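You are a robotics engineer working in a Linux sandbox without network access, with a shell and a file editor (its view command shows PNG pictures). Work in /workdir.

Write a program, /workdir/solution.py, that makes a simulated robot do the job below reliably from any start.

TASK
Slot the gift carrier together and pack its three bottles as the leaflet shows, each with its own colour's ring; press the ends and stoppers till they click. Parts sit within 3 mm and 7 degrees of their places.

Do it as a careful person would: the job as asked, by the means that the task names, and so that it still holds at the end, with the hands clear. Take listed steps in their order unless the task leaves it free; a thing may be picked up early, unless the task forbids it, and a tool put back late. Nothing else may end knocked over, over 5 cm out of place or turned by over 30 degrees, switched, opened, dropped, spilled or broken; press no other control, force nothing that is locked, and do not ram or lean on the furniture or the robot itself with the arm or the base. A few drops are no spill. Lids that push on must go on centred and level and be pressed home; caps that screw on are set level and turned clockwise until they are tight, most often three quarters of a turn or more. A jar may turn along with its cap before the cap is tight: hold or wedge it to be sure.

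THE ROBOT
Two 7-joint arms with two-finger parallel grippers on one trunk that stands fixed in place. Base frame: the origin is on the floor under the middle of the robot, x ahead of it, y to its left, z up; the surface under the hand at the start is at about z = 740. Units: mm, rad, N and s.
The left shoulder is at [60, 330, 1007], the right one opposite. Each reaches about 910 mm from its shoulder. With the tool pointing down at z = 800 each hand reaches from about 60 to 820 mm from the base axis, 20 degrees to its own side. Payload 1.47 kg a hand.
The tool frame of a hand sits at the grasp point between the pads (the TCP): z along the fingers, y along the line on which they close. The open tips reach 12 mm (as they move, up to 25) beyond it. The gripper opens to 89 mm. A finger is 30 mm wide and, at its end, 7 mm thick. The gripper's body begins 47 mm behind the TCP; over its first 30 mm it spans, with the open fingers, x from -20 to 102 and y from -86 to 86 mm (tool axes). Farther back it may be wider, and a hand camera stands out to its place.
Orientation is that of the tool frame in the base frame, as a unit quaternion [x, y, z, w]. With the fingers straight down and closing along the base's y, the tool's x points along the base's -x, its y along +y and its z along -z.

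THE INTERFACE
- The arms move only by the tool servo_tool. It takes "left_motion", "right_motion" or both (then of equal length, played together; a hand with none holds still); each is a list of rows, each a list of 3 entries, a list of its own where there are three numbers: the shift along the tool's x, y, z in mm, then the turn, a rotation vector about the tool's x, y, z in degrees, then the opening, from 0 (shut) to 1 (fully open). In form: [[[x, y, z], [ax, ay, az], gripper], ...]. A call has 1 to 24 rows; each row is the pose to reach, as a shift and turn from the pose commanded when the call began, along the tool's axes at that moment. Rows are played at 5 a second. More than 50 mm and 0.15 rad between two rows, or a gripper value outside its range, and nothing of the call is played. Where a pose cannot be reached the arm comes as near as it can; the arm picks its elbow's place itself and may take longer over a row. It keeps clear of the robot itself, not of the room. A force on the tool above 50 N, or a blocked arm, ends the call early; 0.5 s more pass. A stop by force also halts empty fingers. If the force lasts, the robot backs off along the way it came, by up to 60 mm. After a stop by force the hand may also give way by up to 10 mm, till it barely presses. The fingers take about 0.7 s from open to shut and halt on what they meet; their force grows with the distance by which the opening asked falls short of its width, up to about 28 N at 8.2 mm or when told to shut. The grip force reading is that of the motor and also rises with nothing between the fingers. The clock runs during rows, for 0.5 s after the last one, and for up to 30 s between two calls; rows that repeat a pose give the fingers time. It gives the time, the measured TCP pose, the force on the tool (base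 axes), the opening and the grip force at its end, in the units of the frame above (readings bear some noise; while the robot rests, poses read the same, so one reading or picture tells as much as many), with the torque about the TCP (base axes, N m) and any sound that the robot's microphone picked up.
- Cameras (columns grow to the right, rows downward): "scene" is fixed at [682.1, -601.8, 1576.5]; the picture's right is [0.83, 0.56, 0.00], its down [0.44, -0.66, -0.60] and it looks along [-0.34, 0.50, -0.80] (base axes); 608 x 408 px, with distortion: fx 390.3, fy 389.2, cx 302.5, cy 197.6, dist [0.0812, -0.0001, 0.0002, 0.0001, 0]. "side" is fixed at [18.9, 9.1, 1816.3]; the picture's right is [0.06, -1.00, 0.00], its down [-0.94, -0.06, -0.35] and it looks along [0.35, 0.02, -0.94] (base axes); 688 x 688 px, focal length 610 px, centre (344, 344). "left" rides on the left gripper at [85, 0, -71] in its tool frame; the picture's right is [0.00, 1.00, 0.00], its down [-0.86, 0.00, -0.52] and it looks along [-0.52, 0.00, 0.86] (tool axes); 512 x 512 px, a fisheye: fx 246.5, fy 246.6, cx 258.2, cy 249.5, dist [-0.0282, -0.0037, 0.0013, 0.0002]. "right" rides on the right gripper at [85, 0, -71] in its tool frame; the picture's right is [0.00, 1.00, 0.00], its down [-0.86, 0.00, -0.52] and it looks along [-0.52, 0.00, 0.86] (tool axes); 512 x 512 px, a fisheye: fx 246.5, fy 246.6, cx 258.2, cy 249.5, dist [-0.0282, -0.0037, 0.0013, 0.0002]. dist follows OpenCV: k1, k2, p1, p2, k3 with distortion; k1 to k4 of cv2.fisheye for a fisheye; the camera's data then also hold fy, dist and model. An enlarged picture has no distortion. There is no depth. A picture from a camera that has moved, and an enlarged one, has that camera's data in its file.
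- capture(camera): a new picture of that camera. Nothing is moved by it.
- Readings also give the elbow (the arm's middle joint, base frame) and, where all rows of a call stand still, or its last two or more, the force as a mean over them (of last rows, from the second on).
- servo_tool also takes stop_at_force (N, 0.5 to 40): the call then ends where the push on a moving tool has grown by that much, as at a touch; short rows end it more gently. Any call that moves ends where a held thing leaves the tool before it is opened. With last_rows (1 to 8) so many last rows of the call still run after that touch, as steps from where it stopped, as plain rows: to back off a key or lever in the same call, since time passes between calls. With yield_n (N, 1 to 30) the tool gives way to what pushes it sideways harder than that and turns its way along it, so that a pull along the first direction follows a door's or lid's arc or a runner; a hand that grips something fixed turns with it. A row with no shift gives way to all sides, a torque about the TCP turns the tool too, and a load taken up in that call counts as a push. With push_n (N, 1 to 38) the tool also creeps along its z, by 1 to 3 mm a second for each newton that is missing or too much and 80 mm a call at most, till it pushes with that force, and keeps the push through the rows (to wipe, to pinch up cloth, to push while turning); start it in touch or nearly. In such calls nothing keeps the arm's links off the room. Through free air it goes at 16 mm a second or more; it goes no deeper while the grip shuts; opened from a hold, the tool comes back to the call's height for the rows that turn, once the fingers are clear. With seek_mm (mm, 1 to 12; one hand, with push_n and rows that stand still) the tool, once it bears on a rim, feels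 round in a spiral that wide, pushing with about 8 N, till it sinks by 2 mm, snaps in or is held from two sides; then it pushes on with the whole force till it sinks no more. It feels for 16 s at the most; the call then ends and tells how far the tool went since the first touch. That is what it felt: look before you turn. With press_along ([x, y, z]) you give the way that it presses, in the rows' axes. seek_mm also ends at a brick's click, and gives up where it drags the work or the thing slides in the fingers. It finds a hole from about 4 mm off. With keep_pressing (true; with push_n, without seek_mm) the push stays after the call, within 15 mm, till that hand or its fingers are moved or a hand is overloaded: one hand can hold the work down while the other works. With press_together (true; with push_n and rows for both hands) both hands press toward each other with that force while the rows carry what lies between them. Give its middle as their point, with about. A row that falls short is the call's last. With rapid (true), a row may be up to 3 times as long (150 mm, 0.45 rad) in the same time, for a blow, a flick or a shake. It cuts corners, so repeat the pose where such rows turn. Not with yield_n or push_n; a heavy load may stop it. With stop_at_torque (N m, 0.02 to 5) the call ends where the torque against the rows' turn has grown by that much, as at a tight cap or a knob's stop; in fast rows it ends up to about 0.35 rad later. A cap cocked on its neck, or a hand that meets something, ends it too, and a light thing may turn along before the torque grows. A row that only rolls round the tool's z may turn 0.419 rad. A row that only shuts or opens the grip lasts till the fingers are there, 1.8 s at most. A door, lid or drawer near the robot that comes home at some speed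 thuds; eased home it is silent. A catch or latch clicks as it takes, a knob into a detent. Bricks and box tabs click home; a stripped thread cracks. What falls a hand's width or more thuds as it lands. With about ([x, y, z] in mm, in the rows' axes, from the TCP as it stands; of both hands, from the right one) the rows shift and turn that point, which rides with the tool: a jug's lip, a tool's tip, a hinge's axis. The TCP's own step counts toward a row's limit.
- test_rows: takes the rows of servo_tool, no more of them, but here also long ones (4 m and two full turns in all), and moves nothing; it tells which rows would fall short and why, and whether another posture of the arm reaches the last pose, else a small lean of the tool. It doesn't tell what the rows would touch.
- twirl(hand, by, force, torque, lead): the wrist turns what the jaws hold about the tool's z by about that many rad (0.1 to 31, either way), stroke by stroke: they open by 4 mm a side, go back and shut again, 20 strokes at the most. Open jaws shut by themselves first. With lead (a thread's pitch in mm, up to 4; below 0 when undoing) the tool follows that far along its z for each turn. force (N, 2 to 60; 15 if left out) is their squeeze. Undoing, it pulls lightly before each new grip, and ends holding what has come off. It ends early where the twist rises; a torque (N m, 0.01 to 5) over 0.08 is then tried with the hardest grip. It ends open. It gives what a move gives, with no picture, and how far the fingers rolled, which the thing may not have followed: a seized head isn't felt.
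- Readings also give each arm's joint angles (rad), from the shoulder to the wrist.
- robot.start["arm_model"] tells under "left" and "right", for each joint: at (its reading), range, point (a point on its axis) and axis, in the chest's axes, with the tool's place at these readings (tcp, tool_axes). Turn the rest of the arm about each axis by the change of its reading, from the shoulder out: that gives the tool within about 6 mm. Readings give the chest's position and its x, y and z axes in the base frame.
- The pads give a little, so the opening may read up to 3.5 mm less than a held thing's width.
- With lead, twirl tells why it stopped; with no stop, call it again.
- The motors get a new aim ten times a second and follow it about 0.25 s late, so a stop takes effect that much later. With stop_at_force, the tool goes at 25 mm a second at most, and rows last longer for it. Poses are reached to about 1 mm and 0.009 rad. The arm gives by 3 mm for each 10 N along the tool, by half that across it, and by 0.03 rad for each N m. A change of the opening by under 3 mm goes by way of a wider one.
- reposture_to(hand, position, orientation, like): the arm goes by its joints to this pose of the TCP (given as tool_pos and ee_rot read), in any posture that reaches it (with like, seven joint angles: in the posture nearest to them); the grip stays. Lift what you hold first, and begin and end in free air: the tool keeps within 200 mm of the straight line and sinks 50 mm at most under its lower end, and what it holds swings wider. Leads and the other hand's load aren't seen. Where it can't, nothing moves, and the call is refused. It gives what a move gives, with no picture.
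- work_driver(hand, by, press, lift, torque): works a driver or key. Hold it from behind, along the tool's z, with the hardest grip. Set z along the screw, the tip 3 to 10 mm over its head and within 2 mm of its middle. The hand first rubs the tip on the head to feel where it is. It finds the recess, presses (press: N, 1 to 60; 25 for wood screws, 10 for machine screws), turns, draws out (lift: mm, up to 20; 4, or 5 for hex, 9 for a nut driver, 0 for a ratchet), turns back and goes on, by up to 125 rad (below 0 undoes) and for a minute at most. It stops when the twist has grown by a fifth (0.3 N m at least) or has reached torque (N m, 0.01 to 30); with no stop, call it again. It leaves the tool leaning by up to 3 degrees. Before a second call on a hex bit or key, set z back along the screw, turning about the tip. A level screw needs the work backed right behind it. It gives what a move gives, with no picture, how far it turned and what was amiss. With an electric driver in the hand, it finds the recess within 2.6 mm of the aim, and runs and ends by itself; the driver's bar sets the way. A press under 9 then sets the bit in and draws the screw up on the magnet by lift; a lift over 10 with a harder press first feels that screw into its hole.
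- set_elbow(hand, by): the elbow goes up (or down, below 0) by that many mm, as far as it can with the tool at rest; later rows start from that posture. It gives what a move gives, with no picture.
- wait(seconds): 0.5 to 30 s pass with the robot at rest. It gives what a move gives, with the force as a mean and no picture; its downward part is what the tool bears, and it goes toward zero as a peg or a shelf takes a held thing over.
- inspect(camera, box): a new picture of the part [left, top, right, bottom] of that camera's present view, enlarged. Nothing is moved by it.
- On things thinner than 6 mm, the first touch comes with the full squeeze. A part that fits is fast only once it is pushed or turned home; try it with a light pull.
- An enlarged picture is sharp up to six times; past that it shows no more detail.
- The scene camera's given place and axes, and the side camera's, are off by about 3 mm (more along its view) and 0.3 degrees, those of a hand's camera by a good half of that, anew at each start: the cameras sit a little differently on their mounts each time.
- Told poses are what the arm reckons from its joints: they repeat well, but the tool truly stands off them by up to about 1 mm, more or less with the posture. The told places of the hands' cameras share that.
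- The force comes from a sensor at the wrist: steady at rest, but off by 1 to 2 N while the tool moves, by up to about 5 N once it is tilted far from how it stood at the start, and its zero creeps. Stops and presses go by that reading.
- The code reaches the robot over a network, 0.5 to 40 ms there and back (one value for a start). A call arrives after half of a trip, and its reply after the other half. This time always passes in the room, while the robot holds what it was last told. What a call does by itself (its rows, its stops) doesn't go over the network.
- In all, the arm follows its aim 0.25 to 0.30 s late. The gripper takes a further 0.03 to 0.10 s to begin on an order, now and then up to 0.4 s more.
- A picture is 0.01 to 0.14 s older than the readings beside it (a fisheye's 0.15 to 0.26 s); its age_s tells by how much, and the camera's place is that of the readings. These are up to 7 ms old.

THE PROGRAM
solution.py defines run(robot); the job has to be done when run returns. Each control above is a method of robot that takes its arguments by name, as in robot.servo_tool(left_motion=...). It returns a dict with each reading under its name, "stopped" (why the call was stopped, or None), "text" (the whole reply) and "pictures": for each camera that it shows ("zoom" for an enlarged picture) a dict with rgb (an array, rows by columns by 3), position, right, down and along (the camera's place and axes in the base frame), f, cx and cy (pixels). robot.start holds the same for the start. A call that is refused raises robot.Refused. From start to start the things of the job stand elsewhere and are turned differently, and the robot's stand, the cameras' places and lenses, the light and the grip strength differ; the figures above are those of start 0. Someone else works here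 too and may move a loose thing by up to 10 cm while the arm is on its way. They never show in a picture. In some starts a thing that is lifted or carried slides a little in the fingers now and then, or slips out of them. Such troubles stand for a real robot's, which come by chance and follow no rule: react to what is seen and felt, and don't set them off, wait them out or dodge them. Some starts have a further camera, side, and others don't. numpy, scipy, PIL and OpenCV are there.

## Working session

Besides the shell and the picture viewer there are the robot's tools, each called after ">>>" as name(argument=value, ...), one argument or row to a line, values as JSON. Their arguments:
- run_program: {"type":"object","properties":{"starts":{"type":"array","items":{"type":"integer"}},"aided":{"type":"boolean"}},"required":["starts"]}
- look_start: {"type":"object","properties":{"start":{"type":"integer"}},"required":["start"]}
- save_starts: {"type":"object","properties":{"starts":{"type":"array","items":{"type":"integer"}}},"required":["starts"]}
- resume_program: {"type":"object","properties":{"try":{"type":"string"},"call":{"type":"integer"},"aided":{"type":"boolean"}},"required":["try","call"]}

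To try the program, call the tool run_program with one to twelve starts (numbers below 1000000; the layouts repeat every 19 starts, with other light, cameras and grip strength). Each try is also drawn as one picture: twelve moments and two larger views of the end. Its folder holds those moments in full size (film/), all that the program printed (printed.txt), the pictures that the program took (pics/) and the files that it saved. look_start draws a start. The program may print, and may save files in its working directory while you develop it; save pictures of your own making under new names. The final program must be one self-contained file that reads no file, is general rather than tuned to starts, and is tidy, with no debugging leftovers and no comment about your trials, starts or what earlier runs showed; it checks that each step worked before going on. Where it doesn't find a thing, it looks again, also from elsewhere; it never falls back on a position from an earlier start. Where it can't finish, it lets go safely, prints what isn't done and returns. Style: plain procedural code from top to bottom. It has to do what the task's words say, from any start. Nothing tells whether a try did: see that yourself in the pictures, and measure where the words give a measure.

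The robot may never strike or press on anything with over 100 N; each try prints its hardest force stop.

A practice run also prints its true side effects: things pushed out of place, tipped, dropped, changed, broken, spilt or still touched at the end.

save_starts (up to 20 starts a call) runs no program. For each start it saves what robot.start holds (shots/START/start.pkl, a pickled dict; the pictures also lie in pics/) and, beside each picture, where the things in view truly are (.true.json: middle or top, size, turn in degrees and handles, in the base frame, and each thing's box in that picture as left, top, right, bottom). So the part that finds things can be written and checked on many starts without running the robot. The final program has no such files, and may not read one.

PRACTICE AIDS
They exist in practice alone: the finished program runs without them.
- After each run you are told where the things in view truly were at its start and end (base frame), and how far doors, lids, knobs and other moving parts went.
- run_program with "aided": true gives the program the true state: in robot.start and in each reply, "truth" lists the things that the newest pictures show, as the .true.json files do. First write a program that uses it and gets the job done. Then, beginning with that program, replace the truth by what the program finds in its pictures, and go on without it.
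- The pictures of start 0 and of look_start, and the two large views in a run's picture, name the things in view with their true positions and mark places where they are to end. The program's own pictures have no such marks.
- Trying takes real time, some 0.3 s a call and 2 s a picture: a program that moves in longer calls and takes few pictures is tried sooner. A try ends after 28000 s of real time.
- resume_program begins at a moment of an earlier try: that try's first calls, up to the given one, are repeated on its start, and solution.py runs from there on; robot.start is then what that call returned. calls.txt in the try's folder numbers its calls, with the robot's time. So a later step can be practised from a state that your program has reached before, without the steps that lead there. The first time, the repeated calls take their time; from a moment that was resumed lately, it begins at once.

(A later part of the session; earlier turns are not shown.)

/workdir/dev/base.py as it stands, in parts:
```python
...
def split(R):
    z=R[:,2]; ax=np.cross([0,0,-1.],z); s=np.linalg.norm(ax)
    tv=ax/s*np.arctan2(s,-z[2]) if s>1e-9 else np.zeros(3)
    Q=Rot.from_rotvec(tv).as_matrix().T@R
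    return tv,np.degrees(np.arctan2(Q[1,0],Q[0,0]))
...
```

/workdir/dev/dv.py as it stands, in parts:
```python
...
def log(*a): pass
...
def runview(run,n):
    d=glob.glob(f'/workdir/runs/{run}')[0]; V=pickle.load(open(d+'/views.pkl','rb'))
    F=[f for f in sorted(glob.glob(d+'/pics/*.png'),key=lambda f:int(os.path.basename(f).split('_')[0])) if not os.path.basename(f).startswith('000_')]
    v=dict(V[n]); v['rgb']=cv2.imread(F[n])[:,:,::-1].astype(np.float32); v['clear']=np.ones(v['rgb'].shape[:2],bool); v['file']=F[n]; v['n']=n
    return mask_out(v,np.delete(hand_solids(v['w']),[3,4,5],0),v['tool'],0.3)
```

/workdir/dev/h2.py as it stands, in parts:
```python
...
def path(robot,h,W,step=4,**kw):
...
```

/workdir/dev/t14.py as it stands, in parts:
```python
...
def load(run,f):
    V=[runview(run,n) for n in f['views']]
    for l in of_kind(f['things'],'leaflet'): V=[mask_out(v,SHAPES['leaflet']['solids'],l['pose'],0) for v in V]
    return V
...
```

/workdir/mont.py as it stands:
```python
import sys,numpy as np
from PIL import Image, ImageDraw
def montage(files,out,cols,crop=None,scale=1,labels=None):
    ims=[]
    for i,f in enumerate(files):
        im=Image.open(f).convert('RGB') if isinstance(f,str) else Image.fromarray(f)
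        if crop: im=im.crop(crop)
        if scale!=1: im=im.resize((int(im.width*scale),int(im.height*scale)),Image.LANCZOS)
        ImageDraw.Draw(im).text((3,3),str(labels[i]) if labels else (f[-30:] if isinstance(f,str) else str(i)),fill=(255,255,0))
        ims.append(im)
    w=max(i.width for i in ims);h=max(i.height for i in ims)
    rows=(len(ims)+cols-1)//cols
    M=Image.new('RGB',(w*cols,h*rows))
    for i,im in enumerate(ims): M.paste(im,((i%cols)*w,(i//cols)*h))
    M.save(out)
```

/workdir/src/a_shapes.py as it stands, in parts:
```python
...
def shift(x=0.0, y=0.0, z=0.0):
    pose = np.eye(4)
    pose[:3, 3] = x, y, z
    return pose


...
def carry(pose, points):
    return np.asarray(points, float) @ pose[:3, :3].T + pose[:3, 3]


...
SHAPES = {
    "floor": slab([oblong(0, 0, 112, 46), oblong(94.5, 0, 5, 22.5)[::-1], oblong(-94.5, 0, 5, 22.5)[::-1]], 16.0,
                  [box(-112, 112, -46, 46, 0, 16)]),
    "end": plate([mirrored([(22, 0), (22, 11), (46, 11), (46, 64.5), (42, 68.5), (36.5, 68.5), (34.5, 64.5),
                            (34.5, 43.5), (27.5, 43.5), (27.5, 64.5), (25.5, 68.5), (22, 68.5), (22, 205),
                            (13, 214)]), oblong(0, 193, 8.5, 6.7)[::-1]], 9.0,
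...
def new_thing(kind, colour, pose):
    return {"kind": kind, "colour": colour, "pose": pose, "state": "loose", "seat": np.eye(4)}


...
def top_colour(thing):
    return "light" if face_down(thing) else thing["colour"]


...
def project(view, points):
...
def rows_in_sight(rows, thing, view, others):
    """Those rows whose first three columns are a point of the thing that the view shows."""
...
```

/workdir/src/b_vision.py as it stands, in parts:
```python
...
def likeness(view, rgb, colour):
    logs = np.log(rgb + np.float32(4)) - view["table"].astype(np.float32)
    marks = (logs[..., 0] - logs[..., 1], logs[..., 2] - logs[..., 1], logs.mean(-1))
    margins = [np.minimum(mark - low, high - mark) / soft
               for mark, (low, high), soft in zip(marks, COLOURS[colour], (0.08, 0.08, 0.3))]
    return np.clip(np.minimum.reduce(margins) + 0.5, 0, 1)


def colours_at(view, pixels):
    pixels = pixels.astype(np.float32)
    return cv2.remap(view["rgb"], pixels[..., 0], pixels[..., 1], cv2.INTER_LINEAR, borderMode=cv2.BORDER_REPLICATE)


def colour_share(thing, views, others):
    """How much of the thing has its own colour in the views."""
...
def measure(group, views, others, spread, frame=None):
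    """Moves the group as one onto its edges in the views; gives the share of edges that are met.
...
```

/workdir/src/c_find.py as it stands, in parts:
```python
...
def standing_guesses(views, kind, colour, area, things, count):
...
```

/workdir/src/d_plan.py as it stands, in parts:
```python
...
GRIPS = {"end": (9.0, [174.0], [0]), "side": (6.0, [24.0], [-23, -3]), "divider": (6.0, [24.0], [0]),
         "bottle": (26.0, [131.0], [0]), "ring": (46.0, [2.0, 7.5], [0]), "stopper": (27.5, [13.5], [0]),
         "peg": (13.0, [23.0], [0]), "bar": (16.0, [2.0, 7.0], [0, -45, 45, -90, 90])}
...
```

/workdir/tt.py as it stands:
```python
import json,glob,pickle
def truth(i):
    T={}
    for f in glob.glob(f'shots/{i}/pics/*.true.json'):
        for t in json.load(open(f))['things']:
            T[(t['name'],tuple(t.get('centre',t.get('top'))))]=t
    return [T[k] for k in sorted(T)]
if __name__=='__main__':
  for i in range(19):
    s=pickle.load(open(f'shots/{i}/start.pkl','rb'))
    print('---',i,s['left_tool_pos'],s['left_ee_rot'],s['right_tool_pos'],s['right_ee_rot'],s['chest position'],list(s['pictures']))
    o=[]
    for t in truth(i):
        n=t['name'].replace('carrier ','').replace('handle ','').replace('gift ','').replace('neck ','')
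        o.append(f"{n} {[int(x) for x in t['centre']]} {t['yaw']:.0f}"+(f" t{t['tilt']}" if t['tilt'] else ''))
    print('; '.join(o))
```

```bash
cd /workdir && cat src/b_vision.py | grep -v '#dev$'; cat dev/hooks.py; ls dev runs/038_start155 | head -80 | tr '\n' ' '
```

```text
# ---------------------------------------------------------------- colours
# A colour is a range of log(red / green), log(blue / green) and log brightness, each
# counted from the table's as the same camera sees it.

COLOURS = {
    "table": ((-0.09, 0.07), (-0.07, 0.09), (-0.9, 0.6)),
    "grey": ((0.04, 0.22), (-0.22, -0.02), (-1.5, -0.15)),
    "paper": ((0.06, 0.26), (-0.3, -0.06), (-0.1, 0.9)),
    "dark": ((0.25, 0.8), (-0.6, -0.1), (-2.2, 0.2)),
    "light": ((0.15, 0.6), (-0.9, -0.3), (-1.2, 0.7)),
    "green": ((-3.0, -0.15), (-3.0, -0.22), (-1.1, 0.6)),
    "glass": ((-2.0, 0.18), (-3.0, -0.3), (-3.0, -0.5)),
    "red": ((0.68, 5.0), (-1.0, 0.3), (-3.0, 0.5)),
    "yellow": ((0.1, 0.65), (-5.0, -0.78), (-1.8, 0.6)),
    "blue": ((-2.0, 0.45), (0.16, 5.0), (-3.0, 0.3)),
}


def table_colour(views):
    logs = np.log(np.concatenate([view["rgb"][::4, ::4].reshape(-1, 3) for view in views]) + 4.0)
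    logs = logs[(logs.mean(1) > 4.1) & (logs[:, 2] - logs[:, 0] < 0.7) & (logs[:, 2] - logs[:, 1] < 0.35)]
    blueness = logs[:, 2] - logs[:, 0]
    low, high = np.percentile(blueness, [80, 96])
    return np.median(logs[(blueness >= low) & (blueness <= high)], 0)


def likeness(view, rgb, colour):
    logs = np.log(rgb + np.float32(4)) - view["table"].astype(np.float32)
    marks = (logs[..., 0] - logs[..., 1], logs[..., 2] - logs[..., 1], logs.mean(-1))
    margins = [np.minimum(mark - low, high - mark) / soft
               for mark, (low, high), soft in zip(marks, COLOURS[colour], (0.08, 0.08, 0.3))]
    return np.clip(np.minimum.reduce(margins) + 0.5, 0, 1)


def colours_at(view, pixels):
    pixels = pixels.astype(np.float32)
    return cv2.remap(view["rgb"], pixels[..., 0], pixels[..., 1], cv2.INTER_LINEAR, borderMode=cv2.BORDER_REPLICATE)


def colour_share(thing, views, others):
    """How much of the thing has its own colour in the views."""
    shares = []
    for view in views:
        points = rows_in_sight(carry(thing["pose"], SHAPES[thing["kind"]]["patches"]), thing, view, others)
        if len(points):
            shares += list(likeness(view, colours_at(view, project(view, points)[None]), top_colour(thing))[0])
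    return float(np.mean(shares)) if shares else 0.0


def mask_out(view, solids, pose, grow):
    """Marks what the solids hide as not to be looked at."""
    mask = view["clear"].astype(np.uint8)
    for solid in solids + grow * np.array([0, 0, 0, 1, 1, 1, 0]):
        points = carry(pose, surface_points([solid], max(4.0, solid[3:6].max() / 6)))
        points = points[unit(points - view["pose"][:3, 3]) @ view["pose"][:3, 2] > 0.55]
        if len(points) > 2:
            hull = cv2.convexHull(np.round(project(view, points)).astype(np.int32))
            cv2.fillConvexPoly(mask, hull, 0)
            cv2.polylines(mask, [hull], True, 0, 3)
    return dict(view, clear=mask > 0)


# ---------------------------------------------------------------- searching
# Pictures are laid on level planes. Where they agree on a colour and an outline, a thing's
# cross-section is there. A section: height, half length, half width (0: round), hole, colour.

GRID = 2.0
SECTIONS = {
    "floor": [(16, 112, 46, 0, None)],
    "bar": [(12, 120, 8, 0, None)],
    "end": [(212, 15, 4.5, 0, None), (150, 22, 4.5, 0, None), (40, 46, 4.5, 0, None)],
    "side": [(50, 110, 3, 0, None)],
    "divider": [(52, 42, 3, 0, None)],
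    "bottle": [(40, 27, 0, 0, None), (86, 27, 0, 0, None), (150, 13, 0, 0, "glass")],
    "ring": [(12, 21.5, 0, 16.5, None)],
    "stopper": [(23, 14, 0, 0, None)],
    "peg": [(31, 6.5, 0, 0, None)],
    "fallen bar": [(16, 120, 6, 0, None)],
    "fallen stopper": [(14, 14, 8, 0, None)],
    "fallen peg": [(6.5, 6.5, 8, 0, None)],
    "parts tray": [(10, 148, 129, 0, None)],
    "bottle tray": [(10, 148, 129, 0, None)],
    "leaflet": [(0, 20, 210, 0, None)],
}


def plane_points(area, height, gap):
    xs, ys = np.arange(area[0], area[1], gap), np.arange(area[2], area[3], gap)
    return np.stack(np.meshgrid(xs, ys, [height], indexing="ij"), -1)[:, :, 0]


def plane_maps(views, area, height, colour, gap=GRID):
    """How much of the colour lies on the plane, and its edges by twice their direction."""
    points = plane_points(area, height, gap)
    sums, weights = np.zeros((3,) + points.shape[:2], np.float32), np.zeros(points.shape[:2], np.float32)
    for view in views:
        pixels = project(view, points.reshape(-1, 3)).reshape(*points.shape[:2], 2)
        clear = cv2.erode(clear_at(view, pixels).astype(np.uint8), np.ones((3, 3)))
        if not clear.any():
            continue
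        rgb = colours_at(view, np.clip(pixels, -9, 999))
        logs = np.log(rgb + np.float32(20))
        along, across = cv2.Sobel(logs, -1, 0, 1) / 8, cv2.Sobel(logs, -1, 1, 0) / 8
        strength = (along ** 2 + across ** 2).sum(2) + 0.004
        weight = clear * ((view["focal"][0] / np.linalg.norm(points - view["pose"][:3, 3], axis=2)) ** 2)
        sums += weight * np.array([likeness(view, rgb, colour), (along ** 2 - across ** 2).sum(2) / strength,
                                   2 * (along * across).sum(2) / strength])
        weights += weight
    return sums / (weights + 0.15), weights


def section_stencil(section, yaw):
    _, half_x, half_y, hole, _ = section
    margin = 5 + min(half_x, half_y or half_x) / 5
    count = int((np.hypot(half_x, half_y) + margin) / GRID) + 2
    east, north = np.meshgrid(*[np.arange(-count, count + 1) * GRID] * 2, indexing="ij")
    cos, sin = np.cos(np.radians(yaw)), np.sin(np.radians(yaw))
    x, y = east * cos + north * sin, north * cos - east * sin
    outside = np.maximum(abs(x) - half_x, abs(y) - half_y) if half_y else np.hypot(x, y) - half_x
    if hole:
        outside = np.maximum(outside, hole - np.hypot(x, y))
    counts = ~((x > 0.8 * half_x) & (half_y > 5 * half_x))
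    inner = np.clip(0.3 - outside / GRID, 0, 1) * (outside > -3 * margin)
    outer = (outside > 1) * (outside < margin + 1) * counts
    rim = np.exp(-(outside / 1.6) ** 2) * counts
    direction = 2 * np.arctan2(*np.gradient(outside)[::-1])
    return np.array([inner / inner.sum() - outer / outer.sum(), 0.7 * rim * np.cos(direction) / rim.sum(),
                     0.7 * rim * np.sin(direction) / rim.sum()], np.float32)


def search(views, kind, colour, area, bases, yaws, count):
    """The likeliest poses of such a thing with its middle in the area, best first."""
    sections = SECTIONS[kind]
    pad = section_stencil(max(sections, key=lambda section: section[1]), 0).shape[1] // 2
    wide = np.array(area) + pad * GRID * np.array([-1, 1, -1, 1])
    layers = [[plane_maps(views, wide, base + section[0], section[4] or colour)[0] for section in sections]
              for base in bases]
    rows, columns = layers[0][0].shape[1:]
    size = fft.next_fast_len(rows, True), fft.next_fast_len(columns, True)
    layers = fft.rfft2(np.array(layers), size)
    best, chosen = np.full((rows - 2 * pad, columns - 2 * pad), -9.0), np.zeros((rows - 2 * pad, columns - 2 * pad, 2))
    for yaw in yaws:
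        stencils = [section_stencil(section, yaw) for section in sections]
        stencils = [np.pad(stencil, [(0, 0)] + [(pad - stencil.shape[1] // 2, 0)] * 2) for stencil in stencils]
        spectra = np.conj([fft.rfft2(stencil, size) for stencil in stencils])
        for base, layer in zip(bases, layers):
            scores = fft.irfft2((layer * spectra).sum((0, 1)), size)[:best.shape[0], :best.shape[1]] / len(sections)
            chosen[scores > best] = base, yaw
            best = np.maximum(best, scores)
    peaks = np.argwhere(best >= cv2.dilate(best, np.ones((9, 9))))
    peaks = peaks[np.argsort(-best[tuple(peaks.T)])[:count]]
    return [(best[i, j], standing(area[0] + i * GRID, area[2] + j * GRID, *chosen[i, j])) for i, j in peaks]


def colour_evidence(view, colour, area, things):
    """1 where the view shows the colour over the table, -1 where it shows another, else 0."""
    for thing in things:
        view = mask_out(view, SHAPES[thing["kind"]]["solids"], thing["pose"], 0.5)
    pixels = np.indices(view["clear"].shape)[::-1].transpose(1, 2, 0)
    rays = np.dstack([(pixels - view["centre"]) / view["focal"], np.ones(pixels.shape[:2])]) @ view["pose"][:3, :3].T
    ground = view["pose"][:2, 3] + rays[..., :2] / rays[..., 2:] * (TABLE - view["pose"][2, 3])
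    over_table = ((ground > area[0::2]) & (ground < area[1::2])).all(2)
    evidence = (likeness(view, view["rgb"], colour) * (1 + over_table) - 1) * view["clear"]
    return cv2.GaussianBlur(evidence.astype(np.float32), (0, 0), 1.5)


def evidence_at(views, evidences, points):
    for view, evidence in zip(views, evidences):
        pixels = np.clip(project(view, points.reshape(-1, 3)), -99, 599).reshape(len(points), -1, 2).astype(np.float32)
        yield np.where(points[..., 2] > TABLE, cv2.remap(evidence, pixels, None, cv2.INTER_LINEAR), -1), pixels


def search_any_way(views, cloud, colour, area, things):
    """Places and turns at which a cloud of points best fills what the views show of the colour, best first."""
    rng, evidences = np.random.default_rng(0), [colour_evidence(view, colour, area, things) for view in views]
    cloud = cloud[rng.permutation(len(cloud))[:90]]
    spots = np.concatenate([plane_points(area, TABLE + height, 8.0) for height in (5, 20, 35, 55, 80, 110)])
    seeds = cv2.blur(sum(values for values, _ in evidence_at(views, evidences, spots)), (2, 2)).ravel()
    places = spots.reshape(-1, 3)[np.argsort(-seeds)[rng.integers(0, 300, 3000)]]
    turns, scores = Rotation.random(len(places), 0).as_matrix(), np.full(len(places), -np.inf)
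    for size in np.geomspace(1, 0.05, 200):
        steps = rng.normal(size=(len(places), 6)) * size * rng.uniform(0.2, 1.5, (len(places), 1))
        moved, turned = places + 14 * steps[:, :3], turns @ Rotation.from_rotvec(0.5 * steps[:, 3:]).as_matrix()
        filled = np.zeros(len(places))
        for values, pixels in evidence_at(views, evidences, moved[:, None] + cloud @ turned.transpose(0, 2, 1)):
            u, v = (pixels - pixels.mean(1, keepdims=True)).T
            filled += (values.mean(1) - 0.2) * np.sqrt(np.abs(u.var(0) * v.var(0) - (u * v).mean(0) ** 2))
        better = filled > scores
        places[better], turns[better], scores[better] = moved[better], turned[better], filled[better]
        order = np.argsort(-scores)[:max(150, int(0.98 * len(places)))]
        places, turns, scores = places[order], turns[order], scores[order]
    return [twist(six) for six in np.c_[places, Rotation.from_matrix(turns).as_rotvec(degrees=True)]]


# ---------------------------------------------------------------- measuring

def edge_clues(thing, view, others, frame, reach):
    """For each edge sample, up to three picture edges near it.

    Gives their offsets in mm, their strengths, and how the sample's own offset changes with a
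    twist of the thing about the frame and with a twist of the camera.
    """
    rows = edge_samples(thing, view, others)
    if len(rows) == 0:
        return np.zeros((0, 3)), np.zeros((0, 3)), np.zeros((0, 12))
    points = rows[:, :3]
    pixels = project(view, points)
    slopes = np.stack([project(view, points + 0.1 * axis) - pixels for axis in np.eye(3)], 2) * 10
    along = unit(np.einsum("nij,nj->ni", slopes, rows[:, 3:6]))
    across = along[:, ::-1] * [1, -1]
    facing = np.einsum("ni,nij->nj", across, slopes)
    scale = np.linalg.norm(facing, axis=1)
    facing /= scale[:, None]
    stride = np.clip(scale / 3, 1, 2.5)[:, None]
    half = int(np.clip(reach * np.median(scale / stride[:, 0]) + 3, 5, 45))
    steps = np.arange(-half, half + 1) * stride
    line = pixels[:, None] + steps[..., None] * across[:, None]
    rgb = np.mean([colours_at(view, line + along[:, None] * stride[..., None] * aside) for aside in range(-2, 3)], 0)
    change = np.linalg.norm(rgb[:, 2:] - rgb[:, :-2], axis=2)
    contrast = change / (np.minimum(rgb[:, 2:], rgb[:, :-2]).mean(2) + 50)
    strength = contrast ** 2 / (contrast ** 2 + 0.12 ** 2)
    inward = np.sign((facing * rows[:, 6:9]).sum(1))[:, None]
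    own = likeness(view, rgb, top_colour(thing))
    inside = np.where(inward > 0, np.roll(own, -2, 1), np.roll(own, 2, 1))[:, 1:-1]
    strength *= np.where(inward == 0, 0.7, 1 - 0.6 * rows[:, 9:] * (1 - inside))
    before, middle, after = change[:, :-2], change[:, 1:-1], change[:, 2:]
    strength = strength[:, 1:-1] * (middle >= before) * (middle > after) * clear_at(view, line[:, 2:-2])
    offsets = steps[:, 2:-2] + stride * np.clip(0.5 * (after - before) / (2 * middle - before - after + 1e-6), -1, 1)
    offsets /= scale[:, None]
    order = np.argsort(-strength * np.exp(-0.5 * (offsets / reach) ** 2), 1)[:, :3]
    columns = []
    for pose, sign in ((frame, 1), (view["pose"], -1)):
        normals = facing @ pose[:3, :3]
        columns += [sign * normals, sign * np.radians(np.cross(carry(inverse(pose), points), normals))]
    return np.take_along_axis(offsets, order, 1), np.take_along_axis(strength, order, 1), np.hstack(columns)


def all_clues(group, views, others, frame, reach):
    clues = [edge_clues(thing, view, others, frame, reach) for thing in group for view in views]
    return [np.concatenate(part) for part in zip(*clues)]


def weigh_clues(offsets, strengths, expected, blur):
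    """The weight of each sample, and the offset that its picture edges speak for."""
    nearness = strengths * np.exp(-0.5 * ((offsets - expected[:, None]) / blur) ** 2)
    total = nearness.sum(1)
    return total / (total + 0.25), (nearness * offsets).sum(1) / (total + 1e-9)


def measure(group, views, others, spread, frame=None):
    """Moves the group as one onto its edges in the views; gives the share of edges that are met.

    The spread says how far off the group may be, along and about the axes of the frame.
    Of the bar's edges, the few that tell its place lengthwise count the most.
    """
    spread = np.array(spread, float)
    start = frame = group[0]["pose"] if frame is None else frame
    size = max(np.linalg.norm(middle_of(thing)[0] - frame[:3, 3]) + middle_of(thing)[1] for thing in group)
    reach = 2 * np.hypot(spread[:3].max(), 0.7 * size * np.radians(spread[3:].max())) + 1.5
    draws = np.random.default_rng(0).normal(size=(1200, 6)) * np.linspace(0, 1.3, 1200)[:, None]
    weights = np.zeros(0)
    for stage, (reach, blurs) in enumerate([(reach, (1.5, 1.0, 0.8)), (3.0, (0.8, 0.6, 0.5, 0.45, 0.45))]):
        offsets, strengths, slopes = all_clues(group, views, others, frame, reach)
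        if len(offsets) < 8:
            return 0.0
        slopes, done, steps = slopes[:, :6], untwist(inverse(start) @ frame), np.zeros((1, 6))
        lengthwise = slopes[:, :3] @ frame[:3, :3].T @ group[0]["pose"][:3, 0]
        telling = 1 + 12 * lengthwise ** 2 * (group[0]["kind"] == "bar")
        if stage == 0:
            few = slice(None, None, len(offsets) // 400 + 1)
            misses = offsets[few] - (draws * spread @ slopes[few].T)[..., None]
            scores = (strengths[few] / (1 + (misses / (0.8 + reach / 10)) ** 2)).max(2).mean(1)
            steps = (draws * spread)[np.argsort(0.002 * (draws ** 2).sum(1) - scores)[:8]]
        results = []
        for step in steps:
            for blur in blurs:
                weights, aims = weigh_clues(offsets, strengths, slopes @ step, blur)
                weighted = slopes.T * weights * min(1.0, 300 / len(weights))
                stiffness = weighted @ slopes + np.diag(spread ** -2.0)
                step = np.linalg.solve(stiffness, weighted @ aims - done / spread ** 2)
            results.append((np.average(weights, weights=telling) - 0.002 * ((step / spread) ** 2).sum(), step))
        moved = frame @ twist(max(results, key=lambda result: result[0])[1])
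        for thing in group:
            thing["pose"] = moved @ inverse(frame) @ thing["pose"]
        frame = moved
    return float(np.average(weights, weights=telling) / 0.75)


LIES_FLAT = (3.0, 3.0, 0.4, 0.08, 0.08, 2.0)
MOUNT_SPREAD = np.array([2.0, 2.0, 3.0, 0.2, 0.2, 0.2])


def true_mount(mount, views, things, others):
    """The camera's place on the hand that makes views from all round agree about the things."""
    start = mount
    for blur in (3.0, 2.0, 1.3, 0.8, 0.6, 0.5, 0.45):
        matrix, vector = np.diag(MOUNT_SPREAD ** -2.0), -untwist(inverse(start) @ mount) / MOUNT_SPREAD ** 2
        seen, parts = [dict(view, pose=view["tool"] @ mount) for view in views], []
        for thing in things:
            offsets, strengths, slopes = all_clues([thing], seen, others, thing["pose"], 2 * blur + 1.5)
            weights, aims = weigh_clues(offsets, strengths, np.zeros(len(offsets)), blur)
            weighted = slopes.T * weights * min(1.0, 1200 / (len(weights) + 1))
            normal, pull = weighted @ slopes, weighted @ aims
            pull[2] -= (thing["pose"][2, 3] - thing["base"]) / LIES_FLAT[2] ** 2
            own = np.linalg.inv(normal[:6, :6] + np.diag(np.array(LIES_FLAT) ** -2.0))
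            matrix += normal[6:, 6:] - normal[6:, :6] @ own @ normal[:6, 6:]
            vector += pull[6:] - normal[6:, :6] @ own @ pull[:6]
            parts.append((own @ pull[:6], own @ normal[:6, 6:]))
        step = np.linalg.solve(matrix, vector)
        mount = mount @ twist(step)
        for thing, (alone, coupling) in zip(things, parts):
            thing["pose"] = thing["pose"] @ twist((alone - coupling @ step) * [1, 1, 1, 0, 0, 1])
    return mount
import time, pickle
np.set_printoptions(suppress=True, precision=2, linewidth=250)
LOG = open('log.txt', 'w'); VIEWS = []; T0 = time.time(); NCALL = [0]
def log(*a): print(*a, file=LOG, flush=True)
def at(t):
    p = t['pose']; lean = np.degrees(np.arccos(min(1, p[2, 2])))
    return f"({p[0,3]:.1f},{p[1,3]:.1f},{p[2,3]:.1f}" + ('' if t['kind'] in ROUND else f",{yaw_of(p):.1f}") + (f",L{lean:.1f})" if lean > .3 else ')')
def logcall(cell, h, rows, limits, lag):
    r = cell['reply']; x = [l[:110] for l in r['text'].split('\n') if l and not l.startswith(('left_', 'right_', 'chest', 'clock', 'left joints', 'right joints'))]
    log(f"    . {r['clock']:.0f} {h[0]} n{len(rows)}", *[f'{k[-5:]}={v}' for k, v in limits.items()], np.array(r[h + '_tool_pos']), 'lag', lag.round(1), 'F', np.array(r[h + '_force']), 'w', r[h + '_grip_width'], 'g', r[h + '_grip_force'], *(['!'] + x if x else []))
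def keepview(v, w):
    VIEWS.append(dict({k: v[k] for k in ('hand', 'tool', 'pose', 'focal', 'centre', 'dist', 'model', 'table')}, w=w)); v['n'] = len(VIEWS) - 1
    pickle.dump(VIEWS, open('views.pkl', 'wb'))
def shot(cell, v, tag=''):
    VIEWS[v['n']]['things'] = [dict(t) for t in cell['things']]; VIEWS[v['n']]['tag'] = tag; VIEWS[v['n']]['table'] = v['table']
    pickle.dump(VIEWS, open('views.pkl', 'wb'))
def told(cell, t):
    L = [u for u in cell['reply'].get('truth', []) if u['name'].endswith(t['kind'])]
    if not L: return ''
    m = middle_of(t)[0]; u = min(L, key=lambda u: np.linalg.norm(m - u['centre']))
    return 'err ' + str((m - u['centre']).round(1)) + (f" tilt {u['tilt']}" if u['tilt'] else '')
def devheld(cell, hand):
    t = cell['held'][hand]; look(cell, hand, outline_of(t)); e = told(cell, t)
    if e and abs(float(e.split('[')[1].split(']')[0].split()[2])) > 2.5: log('LIFTED', t['kind'], e, cell['reply'][hand + '_grip_force'])
def brief(p):
    g = p['grip']; s = f"{p['hand']} tilt {np.degrees(np.arctan2(g[0,2], -g[2,2])):.0f} at {carry(g, (0,0,finger_reach(p['width']))).round(0)} turn {p['turn']} open {p['opening']} drop {p.get('drop')} cost {p['cost']:.1f}"
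    return s + (f" HELPER {brief(p['helper'])} shown {p['helper']['shown'][:3,3].round(0)}" if 'helper' in p else '')
_find_kind = find_kind; _new_cell = new_cell; CELL = []; FINDS = []
def new_cell(robot):
    CELL.append(_new_cell(robot)); return CELL[0]
def find_kind(views, kind, colour, area, things, count, lost):
    r = _find_kind(views, kind, colour, area, things, count, lost)
    if lost:
        c = CELL[0]; T = [u for u in c['reply'].get('truth', []) if u['name'].endswith(kind) and (kind != 'bottle' or colour in u['name'])]
        log('FOUND', kind, [at(t) + told(c, t) for t in r], 'truth', [(np.round(u['centre']).tolist(), u['yaw'], u['tilt']) for u in T])
        FINDS.append(dict(views=[v['n'] for v in views], kind=kind, colour=colour, area=area, things=[dict(t) for t in things], count=count, truth=T, mount=dict(c['mount'])))
        pickle.dump(FINDS, open('finds.pkl', 'wb'))
    return r
dev: base.py build11.py c1.py dv.py e1.py e2.py e3.py e4.py e5.py e6.py e7.py e7a.py ed.py ends.py h2.py hooks.py k1.py keep lint.py m1.py m2.py ok.py ov.py sm.sh t1.py t10.py t11.py t12.py t13.py t14.py t15.py t16.py t2.py t20.py t21.py t22.py t23.py t24.py t25.py t26.py t3.py t4.py t5.py t6.py t7.py t8.py t9.py vt.py x1.py x2.py x3.py x4.py x5.py  runs/038_start155: calls.txt film film.png finds.pkl log.txt pics printed.txt solution.py views.pkl 
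```

```bash
cd /workdir && cat dev/base.py; cat dev/x2.py; cat > dev/t30.py <<'E'
import sys; sys.path.insert(0,'dev')
from base import *
import pickle
run=sys.argv[1]
F=pickle.load(open(f'runs/{run}/finds.pkl','rb'))
print(len(F), F[0]['views'], F[-1]['views'])
E
python3 dev/t30.py 038_start155
```

```text
import numpy as np, cv2, time, pickle
from scipy.spatial.transform import Rotation as Rot
ST={}; CMD={}; CAM={}
SH={'left':np.array([60,330.]),'right':np.array([60,-330.])}
def upd(r):
    for k,v in r.items():
        if k not in('pictures',): ST[k]=v
    return r
def pose(h): return np.array(ST[h+'_tool_pos'],float), Rot.from_quat(ST[h+'_ee_rot']).as_matrix()
DOWN=np.diag([-1.,1,-1])
def Rz(d): return Rot.from_euler('z',d,degrees=True).as_matrix()
def Ry(d): return Rot.from_euler('y',d,degrees=True).as_matrix()
def Rx(d): return Rot.from_euler('x',d,degrees=True).as_matrix()
def down(psi): return Rz(psi-180)@DOWN
def wrap(a): return (a+180)%360-180
G={'left':1.,'right':1.}
def init(robot):
    upd(robot.start)
    for h in G:
        CMD[h]=pose(h); G[h]=min(1,ST[h+'_grip_width']/88.8)
        if h in robot.start['pictures']:
            c=robot.start['pictures'][h]; CAM[h]=c
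    if not CAM:
        for h in G: CAM[h]=robot.capture(camera=h)['pictures'][h]
def split(R):
    z=R[:,2]; ax=np.cross([0,0,-1.],z); s=np.linalg.norm(ax)
    tv=ax/s*np.arctan2(s,-z[2]) if s>1e-9 else np.zeros(3)
    Q=Rot.from_rotvec(tv).as_matrix().T@R
    return tv,np.degrees(np.arctan2(Q[1,0],Q[0,0]))
def head(h,p): d=np.array(p[:2])-SH[h]; return np.degrees(np.arctan2(d[1],d[0]))
def go(robot,h,p,R,g=None,step=45,hold=1,**kw):
    if g is not None: G[h]=g
    p=np.array(p,float)
    p0,R0=CMD[h]; t0,y0=split(R0); t1,y1=split(R)
    j=np.degrees(ST[h+'_joint angles'][6])*(1 if h=='left' else -1)
    rel0=j+wrap(y0-head(h,p0)-j); y0=head(h,p0)+rel0
    y1=head(h,p)+wrap(y1-head(h,p))
    if abs(wrap(y1-y0))<25: y1=y0+wrap(y1-y0)
    n=max(1,int(np.ceil(max(np.linalg.norm(p-p0)/step,(np.linalg.norm(t1-t0)+abs(np.radians(y1-y0)))/0.14))))
    P=[(p0+(p-p0)*s,Rot.from_rotvec(t0+(t1-t0)*s).as_matrix()@down(y0+(y1-y0)*s)) for s in np.arange(1,n+1)/n]
    P+=[P[-1]]*hold
    for i in range(0,len(P),20):
        p0,R0=CMD[h]
        rows=[[list(R0.T@(q-p0)),list(Rot.from_matrix(R0.T@Q).as_rotvec(degrees=True)),G[h]] for q,Q in P[i:i+20]]
        r=upd(robot.servo_tool(**{h+'_motion':rows},**kw))
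        CMD[h]=P[i:i+20][-1]
        e=np.linalg.norm(pose(h)[0]-CMD[h][0])
        if r['stopped'] or e>3:
            print('STOP',h,r['stopped'],round(e,1),[l for l in r['text'].split('\n') if not l.startswith(('left_','right_','chest','clock'))]); CMD[h]=pose(h); break
    return r
def grip(robot,h,g): return go(robot,h,*CMD[h],g=g,hold=3)
def proj(c,P):
    P=np.atleast_2d(P)-np.array(c['position'])
    x,y,z=P@np.array(c['right']),P@np.array(c['down']),P@np.array(c['along'])
    if c.get('model')=='fisheye':
        r=np.hypot(x,y)+1e-9; t=np.arctan2(r,z); k=c['dist']
        s=t*(1+k[0]*t**2+k[1]*t**4+k[2]*t**6+k[3]*t**8)/r
        return np.c_[c['f']*x*s+c['cx'],c['fy']*y*s+c['cy']]
    x=x/z;y=y/z
    if c.get('model')=='radial':
        k=c['dist'];r2=x*x+y*y;s=1+k[0]*r2+k[1]*r2**2+k[4]*r2**3
        x,y=x*s+2*k[2]*x*y+k[3]*(r2+2*x*x),y*s+k[2]*(r2+2*y*y)+2*k[3]*x*y
    return np.c_[c['f']*x+c['cx'],c.get('fy',c['f'])*y+c['cy']]
CM=np.array([[0,1,0],[-.8561,0,-.5168],[-.5168,0,.8561]]).T
def camnow(h):
    p,R=pose(h); c=dict(CAM[h]); A=R@CM
    c.update(position=p+R@[85,0,-71.3],right=A[:,0],down=A[:,1],along=A[:,2]); return c
def zoom(robot,h,P,rad):
    c=camnow(h); P=np.array(P,float)
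    u=proj(c,P)[0]; s=max(20,c['f']*rad/np.linalg.norm(P-c['position']))
    b=[int(np.clip(v,0,512)) for v in (u[0]-s,u[1]-s,u[0]+s,u[1]+s)]
    return robot.inspect(camera=h,box=b)['pictures']['zoom']
def things(robot,name): return sorted([t for t in robot.start['truth'] if name in t['name']],key=lambda t:t['centre'][1])
def st(h): return f"{h} pos {ST[h+'_tool_pos']} rot {ST[h+'_ee_rot']} F {ST[h+'_force']} T {ST[h+'_torque']} w {ST[h+'_grip_width']} gf {ST[h+'_grip_force']} j {ST[h+'_joint angles']} "+str([l for l in ST['text'].split('\n') if not l.startswith(('left_','right_','chest','left joints','right joints'))])
# drop test
def devdrop(cell, hand, goal, part):
    maps = room_maps(cell); roll = OUTWARD[hand] * np.degrees(cell["reply"][hand + "_joint angles"][6])
    poses = route(maps, hand, cell["aim"][hand], goal, riding_points(cell, hand), roll)
    if poses:
        P = along_path(cell["aim"][hand], poses[:1], 35.0) + along_path(poses[0], poses[1:], 40.0)
        P = P[:max(2, int(part * len(P)))]
        play(cell, hand, P[:-1]); cell["opening"][hand] = cell["held"][hand]["width"] + 12; play(cell, hand, P[-1:] * 3)
    else: set_fingers(cell, hand, 60)
    set_fingers(cell, hand, 0.0)
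    log('DROPPED', cell["held"][hand]["kind"], tool_pose(cell, hand)[:3, 3].round(0))
def run(robot):
    cell = new_cell(robot); survey(cell)
    rng = np.random.default_rng(int(abs(robot.start['left_tool_pos'][0]) * 10))
    floor = of_kind(cell["things"], "floor")[0]; floor["pose"] = floor["pose"] @ turn(z=180 * (floor["pose"][1, 0] < 0))
    for step in KINDS:
        kind, colour, seat = carrier_steps()[step]
        try:
            plan, thing = plan_step(cell, kind, colour, seat)
            log('TEST', kind, plan and brief(plan), round(time.time() - T0))
            if not plan or not pick(cell, thing, plan):
                for h in HANDS:
                    if cell['held'][h]: free_hand(cell, h)
                continue
            old = [t for t in cell['things']]
            devdrop(cell, plan['hand'], plan['gate'] @ plan['grip'], rng.uniform(0.15, 0.8))
            cell['held'][plan['hand']] = None; x, y, _ = middle_of(thing)[0]
            keep = list(WANTED); ok = find_again(cell, thing, [thing['rested']])
            if not ok:
                WANTED[:] = [(k, c, min(n, len(of_kind(cell['things'], k, c)))) for k, c, n in WANTED]; log('LOST'); continue
            new = [t for t in of_kind(cell['things'], kind, colour) if not any(t is o for o in old)]
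            if not new or not fallen(new[0]): log('UPRIGHT'); continue
            thing = new[0]; place = place_on_carrier(cell['things'], kind, seat); t0 = time.time()
            plan = plan_move(cell, thing, place); log('PLAN', plan and brief(plan), round(time.time() - t0))
            if not plan:
                log('RELAY', make_handy(cell, thing, place), round(time.time() - t0))
                if any(thing is t for t in cell['things']) and not any(cell['held'].values()): plan = plan_move(cell, thing, place); log('PLAN', plan and brief(plan))
            if plan and pick(cell, thing, plan):
                h = plan['hand']; log('HANDED', kind); sight_held(cell, h, look(cell, h, outline_of(thing)))
            else: log('NOT HANDED', kind)
            for h in HANDS:
                if cell['held'][h]: free_hand(cell, h)
            if any(cell['held'].values()): log('STUCK'); break
        except Exception as e:
            import traceback; log('EXC', traceback.format_exc()); break
    for hand in HANDS: park(cell, hand)
    log('END', time.time() - T0)
KINDS = [4, 2, 0, 16, 12, 6]
13 [2, 3, 4, 5, 6, 7, 8, 9, 10, 11, 12, 13, 14, 15, 16, 17, 18, 19, 20, 21, 22, 23, 24, 25] [134, 135, 136, 137, 138, 139, 140, 141, 142, 143, 144, 145, 146, 147]
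```

```bash
cd /workdir && cat dev/ov.py | head -30; head -30 dev/t24.py; head -c 1500 dev/vt.py
```

```text
"""ov.py RUN n n n ... : overlays of logged views"""
import sys; sys.path.insert(0,'/workdir/dev')
from dv import *
ims=[]
for n in sys.argv[2:]:
    plain=n.endswith('p'); v=runview(sys.argv[1],int(n.rstrip('p'))); T=[t for t in v.get('things',[]) if t['kind'] in GRIPS or t['kind']=='floor'] if not plain else []
    o=cv2.resize(overlay(v,T,v.get('things',[])),(640,640),interpolation=cv2.INTER_AREA); cv2.putText(o,n,(5,25),0,.8,(255,255,255),2); ims.append(o)
while len(ims)%3 and len(ims)>3: ims.append(ims[0]*0)
cv2.imwrite('v/a.png',np.vstack([np.hstack(ims[i:i+3]) for i in range(0,len(ims),3)])[:,:,::-1])
import sys; sys.path.insert(0,'/workdir/dev')
from t8 import *
ims=[]
for i in range(19):
    c=world(i); m=room_maps(c)[0]; tb=c['table']
    im=cv2.applyColorMap(np.clip((m-740)**.5*17,0,255).astype(np.uint8),cv2.COLORMAP_TURBO)[180:570,100:850][::-1,::-1].copy()
    im=cv2.resize(im,None,fx=.53,fy=.53,interpolation=cv2.INTER_AREA); cv2.putText(im,str(i),(3,200),0,.6,(255,255,255),2); ims.append(im)
ims.append(ims[0]*0)
cv2.imwrite('v/a.png',np.vstack([np.hstack(ims[i:i+4]) for i in range(0,20,4)]))
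import json,glob,numpy as np,cv2,sys
sys.path.insert(0,'/workdir'); sys.path.insert(0,'/workdir/dev')
from base import proj
from mont import montage
def load(f):
    c=json.load(open(f.replace('.png','.json'))); c['rgb']=cv2.imread(f)[:,:,::-1].copy(); return c
def rect(c,o,u,v,ur,vr,res,grid=10):
    a=np.arange(ur[0],ur[1],res); b=np.arange(vr[1],vr[0],-res)
    A,B=np.meshgrid(a,b); P=np.array(o)+A[...,None]*np.array(u)+B[...,None]*np.array(v)
    q=proj(c,P.reshape(-1,3)).reshape(*A.shape,2).astype(np.float32)
    im=cv2.remap(c['rgb'],q[...,0],q[...,1],cv2.INTER_CUBIC)
    if grid:
        g=im.copy()
        for x in np.arange(np.ceil(ur[0]/grid)*grid,ur[1],grid):
            i=int(round((x-ur[0])/res)); cv2.line(g,(i,0),(i,im.shape[0]),(0,255,255),1); cv2.putText(im,f'{x:.0f}',(i+1,im.shape[0]-4),0,.4,(255,0,0),1)
        for y in np.arange(np.ceil(vr[0]/grid)*grid,vr[1],grid):
            i=int(round((vr[1]-y)/res)); cv2.line(g,(0,i),(im.shape[1],i),(0,255,255),1); cv2.putText(im,f'{y:.0f}',(1,i-2),0,.4,(255,0,0),1)
        im=cv2.addWeighted(im,.7,g,.3,0)
    return im
```

```bash
cd /workdir && cat dev/dv.py | head -40; cat > dev/t30.py <<'E'
import sys; sys.path.insert(0,'/workdir/dev')
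from dv import *
import pickle
run='038_start155'
F=pickle.load(open(f'runs/{run}/finds.pkl','rb'))
for f in (F[0],F[-1]):
    V=[runview(run,n) for n in f['views']]
    V=[dict(v,pose=v['tool']@f['mount'][v['hand']]) for v in V]
    print(f['colour'], V[0]['table'], V[-1]['table'])
    for sc,t in standing_guesses(V,'ring','yellow',f['area'],f['things'],1): print(round(sc,2),t['pose'][:3,3].round(), round(colour_share(t,V,f['things']),2))
    t=new_thing('ring','yellow',shift(725,168,740))
    print('meas',measure([t],V,f['things'],(2,2,1,.1,.1,.1)), colour_share(t,V,f['things']))
    for v in V:
        pts=rows_in_sight(carry(t['pose'],SHAPES['ring']['patches']),t,v,f['things'])
        if len(pts)>10:
            rgb=colours_at(v,project(v,pts)[None])[0]; logs=np.log(rgb+4)-v['table']
            print(v['hand'],np.median(rgb,0),np.median(np.c_[logs[:,0]-logs[:,1],logs[:,2]-logs[:,1],logs.mean(1)],0).round(2))
E
python3 dev/t30.py
```

```text
"""offline helpers"""
import sys,json,glob,re,ast,pickle,time,copy,os
os.environ['OPENBLAS_NUM_THREADS']='1'
sys.path.insert(0,'/workdir'); sys.path.insert(0,'/workdir/dev')
def log(*a): pass
def shot(*a): pass
for f in sorted(glob.glob('/workdir/src/*.py')): exec(compile(open(f).read(),f,'exec'))
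np.set_printoptions(suppress=True,precision=2,linewidth=200); cv2.setNumThreads(1)
from mont import montage
from tt import truth
MOUNT0=np.eye(4); MOUNT0[:3,:3]=Rotation.from_matrix(np.array([[0,1,0],[-.8556,0,-.5176],[-.5176,0,.8556]]).T).as_matrix(); MOUNT0[:3,3]=85,0,-71.2
def loadv(f,hand=None,w=89):
    c=json.load(open(f.replace('.png','.json'))); rgb=cv2.imread(f)[:,:,::-1].astype(np.float32)
    P=np.eye(4); P[:3,:3]=Rotation.from_matrix(np.array([c['right'],c['down'],c['along']]).T).as_matrix(); P[:3,3]=c['position']
    v=dict(rgb=rgb,pose=P,focal=np.array([c['f'],c.get('fy',c['f'])]),centre=np.array([c['cx'],c['cy']]),dist=c.get('dist',[0]*4),model=c.get('model','pinhole'),covers=[],hand=hand,file=f,clear=np.ones(rgb.shape[:2],bool))
    if hand: v['tool']=P@inverse(MOUNT0); v=mask_out(v,np.delete(hand_solids(w),[4,5],0),v['tool'],2)
    return v
HT={'floor':16,'end':214,'side':50,'divider':52,'bar':12,'bottle':150,'ring':12,'stopper':26,'peg':34}
def tthings(L):
    out=[]
    for t in L:
        n=t['name'].split(); k=n[-1]
        if k not in HT: continue
        col=n[0] if k in('bottle','ring') else {'end':'light','side':'light','peg':'green'}.get(k,'dark')
        T=standing(*t['centre'],t['yaw']+(90 if k in('end','divider') else 0))@turn(x=90 if t['tilt']==90 else 0)@shift(z=-HT[k]/2)
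        out.append(new_thing(k,col,T))
    return out
def rdir(st): return glob.glob(f'/workdir/runs/00[78]_start{st}')[0]
def survey(st,zoom=True):
    d=rdir(st)+'/pics/'
    if zoom: F=sorted(glob.glob(d+'*zoom.png'))[:8]
    else: F=[f for f in sorted(glob.glob(d+'*left.png')+glob.glob(d+'*right.png')) if '000_' not in f][:8]
    V=[loadv(f,'left' if i<4 else 'right') for i,f in enumerate(F)]
    for h in (V[:4],V[4:]):
        r=table_colour(h)
        for v in h: v['table']=r
    return V
def overlay(v,things,others=None,s=2):
    im=cv2.resize((v['rgb']*np.where(v['clear'],1,.6)[...,None]).astype(np.uint8),None,fx=s,fy=s,interpolation=cv2.INTER_CUBIC)
    for t in things:
yellow [4.93 5.03 5.11] [5.08 5.16 5.26]
1.88 [725. 168. 740.] 0.26
0.57 [ 501. -278.  745.] 0.0
0.57 [ 595. -209.  744.] 0.0
meas 0.4889915857468909 0.2687208950519562
left [254.71 254.11 177.26] [ 0.11 -0.43  0.41]
left [255.   250.91 154.81] [ 0.12 -0.56  0.37]
left [233.82 218.44 110.41] [ 0.17 -0.75  0.18]
left [252.16 236.72 124.04] [ 0.16 -0.71  0.27]
right [248.02 228.27 119.34] [ 0.16 -0.73  0.27]
right [231.55 213.57 111.74] [ 0.15 -0.72  0.2 ]
right [239.91 224.01 107.83] [ 0.15 -0.8   0.04]
right [242.06 217.21 113.92] [ 0.19 -0.7   0.06]
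right [235.3  217.61 111.95] [ 0.17 -0.76  0.05]
right [243.43 217.58 118.84] [ 0.19 -0.71  0.07]
left [254.85 246.1  103.22] [ 0.14 -0.93  0.06]
left [254.5  253.93 107.86] [ 0.11 -0.92  0.08]
left [243.77 232.91 107.89] [ 0.15 -0.83  0.04]
left [241.47 221.77 117.05] [ 0.18 -0.71  0.05]
left [246.45 231.53 127.01] [ 0.16 -0.66  0.09]
left [238.28 224.7  117.83] [ 0.16 -0.71  0.05]
right [241.04 225.3  119.37] [ 0.16 -0.71  0.08]
yellow [5.1  5.2  5.28] [5.08 5.16 5.26]
1.77 [725. 168. 738.] 0.25
0.56 [ 595. -209.  744.] 0.0
0.57 [473.  72. 740.] 0.0
meas 0.45622759106986566 0.25727617740631104
left [254.7  239.66 124.54] [ 0.17 -0.71  0.11]
left [247.05 231.97 121.3 ] [ 0.16 -0.72  0.08]
right [233.89 213.66 110.6 ] [ 0.17 -0.74  0.03]
left [255.   247.04 129.86] [ 0.13 -0.71  0.13]
left [241.4  227.2  117.25] [ 0.17 -0.72  0.05]
left [237.96 222.25 112.21] [ 0.17 -0.74  0.03]
right [240.79 210.09 104.38] [ 0.22 -0.77  0.02]
left [229.   213.27 113.72] [ 0.17 -0.7   0.  ]
left [251.5  235.73 122.26] [ 0.17 -0.73  0.09]
left [237.04 220.08 108.11] [ 0.18 -0.77  0.01]
```

```bash
cd /workdir && sed -n 40,70p dev/dv.py | grep -n "def runview" -A10; cat > dev/t31.py <<'E'
"""colour statistics of things as believed in logged views"""
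import sys; sys.path.insert(0,'/workdir/dev')
from dv import *
out=[]
runs=[d.split('/')[-1] for r in sys.argv[2:] for d in sorted(glob.glob(f'/workdir/runs/{r}_start*'))]
for run in runs:
    try: W=pickle.load(open(f'/workdir/runs/{run}/views.pkl','rb'))
    except Exception: continue
    ns=[n for n,w in enumerate(W) if 'things' in w]
    first=W[ns[0]]['things'] if ns else None
    if not first: continue
    for n in list(range(2,20))+ns[::3]:
        try: v=runview(run,n)
        except Exception as e: continue
        if v['table'] is None: continue
        T=W[n].get('things',first)
        for t in T:
            if t['kind'] in GRIPS or t['kind']=='floor':
                pts=rows_in_sight(carry(t['pose'],SHAPES[t['kind']]['patches']),t,v,T)
                if len(pts)>12 and t['state']!='held':
                    rgb=colours_at(v,project(v,pts)[None])[0]; logs=np.log(rgb+4)-v['table']
                    out.append((run,n,t['kind'],top_colour(t),*np.median(np.c_[logs[:,0]-logs[:,1],logs[:,2]-logs[:,1],logs.mean(1)],0),likeness(v,rgb,top_colour(t)).mean()))
pickle.dump(out,open(sys.argv[1],'wb'))
E
(python3 dev/t31.py /tmp/c1.pkl 038 036 & python3 dev/t31.py /tmp/c2.pkl 033 032 031 035; wait); python3 - <<'E'
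import pickle,numpy as np,collections
O=pickle.load(open('/tmp/c1.pkl','rb'))+pickle.load(open('/tmp/c2.pkl','rb'))
print(len(O),len({o[0] for o in O}))
G=collections.defaultdict(lambda:collections.defaultdict(list))
for o in O: G[o[2],o[3]][o[0]].append(o[4:])
np.set_printoptions(precision=2,suppress=True,linewidth=200)
for k,g in sorted(G.items()):
    A=np.concatenate(list(g.values())); per=np.array([np.median(v,0) for v in g.values()])
    print(k,len(A),'rg',np.percentile(A[:,0],[2,50,98]),'bg',np.percentile(A[:,1],[2,50,98]),'br',np.percentile(A[:,2],[2,50,98]),'share per run',np.sort(per[:,3])[:4])
E
```

```text
14:def runview(run,n):
15-    d=glob.glob(f'/workdir/runs/{run}')[0]; V=pickle.load(open(d+'/views.pkl','rb'))
16-    F=[f for f in sorted(glob.glob(d+'/pics/*.png'),key=lambda f:int(os.path.basename(f).split('_')[0])) if not os.path.basename(f).startswith('000_')]
17-    v=dict(V[n]); v['rgb']=cv2.imread(F[n])[:,:,::-1].astype(np.float32); v['clear']=np.ones(v['rgb'].shape[:2],bool); v['file']=F[n]; v['n']=n
18-    return mask_out(v,np.delete(hand_solids(v['w']),[3,4,5],0),v['tool'],0.3)
10479 41
('bar', 'dark') 799 rg [0.32 0.51 0.59] bg [-0.51 -0.36 -0.19] br [-1.02 -0.59 -0.11] share per run [0.91 0.93 0.93 0.93]
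('bottle', 'blue') 512 rg [-0.53 -0.3   0.2 ] bg [0.17 0.77 0.89] br [-1.71 -1.2  -0.69] share per run [0.75 0.75 0.76 0.79]
('bottle', 'red') 440 rg [0.59 1.66 1.93] bg [-0.57 -0.37 -0.15] br [-1.74 -1.21 -0.6 ] share per run [0.64 0.73 0.74 0.76]
('bottle', 'yellow') 393 rg [0.23 0.41 0.51] bg [-3.05 -2.02 -0.64] br [-1.46 -0.9  -0.28] share per run [0.65 0.7  0.71 0.74]
('divider', 'dark') 1073 rg [0.17 0.45 0.6 ] bg [-0.45 -0.27 -0.1 ] br [-1.34 -0.72  0.02] share per run [0.69 0.7  0.7  0.7 ]
('end', 'light') 1104 rg [0.18 0.35 0.45] bg [-0.59 -0.46 -0.18] br [-0.78 -0.24  0.16] share per run [0.81 0.83 0.83 0.86]
('floor', 'dark') 1183 rg [0.29 0.47 0.66] bg [-0.65 -0.31 -0.16] br [-2.02 -0.61 -0.13] share per run [0.84 0.87 0.87 0.88]
('peg', 'green') 1049 rg [-0.72 -0.55 -0.22] bg [-0.84 -0.63 -0.28] br [-0.98 -0.42  0.11] share per run [0.69 0.7  0.72 0.72]
('ring', 'blue') 429 rg [-0.39  0.09  0.28] bg [-0.09  0.54  0.84] br [-1.34 -0.58  0.  ] share per run [0.34 0.49 0.52 0.54]
('ring', 'light') 2 rg [0.28 0.28 0.29] bg [-0.45 -0.45 -0.45] br [0.13 0.13 0.13] share per run [1.]
('ring', 'red') 260 rg [0.52 1.15 1.75] bg [-0.65 -0.44 -0.27] br [-1.22 -0.6  -0.1 ] share per run [0.38 0.44 0.47 0.58]
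('ring', 'yellow') 426 rg [0.18 0.33 0.42] bg [-2.83 -1.25 -0.55] br [-0.94 -0.13  0.31] share per run [0.23 0.54 0.56 0.65]
('side', 'light') 1605 rg [0.17 0.32 0.4 ] bg [-0.54 -0.43 -0.27] br [-0.79 -0.11  0.35] share per run [0.81 0.84 0.85 0.86]
('stopper', 'dark') 1204 rg [0.26 0.49 0.6 ] bg [-0.52 -0.32 -0.1 ] br [-1.18 -0.59 -0.06] share per run [0.65 0.7  0.7  0.7 ]
```

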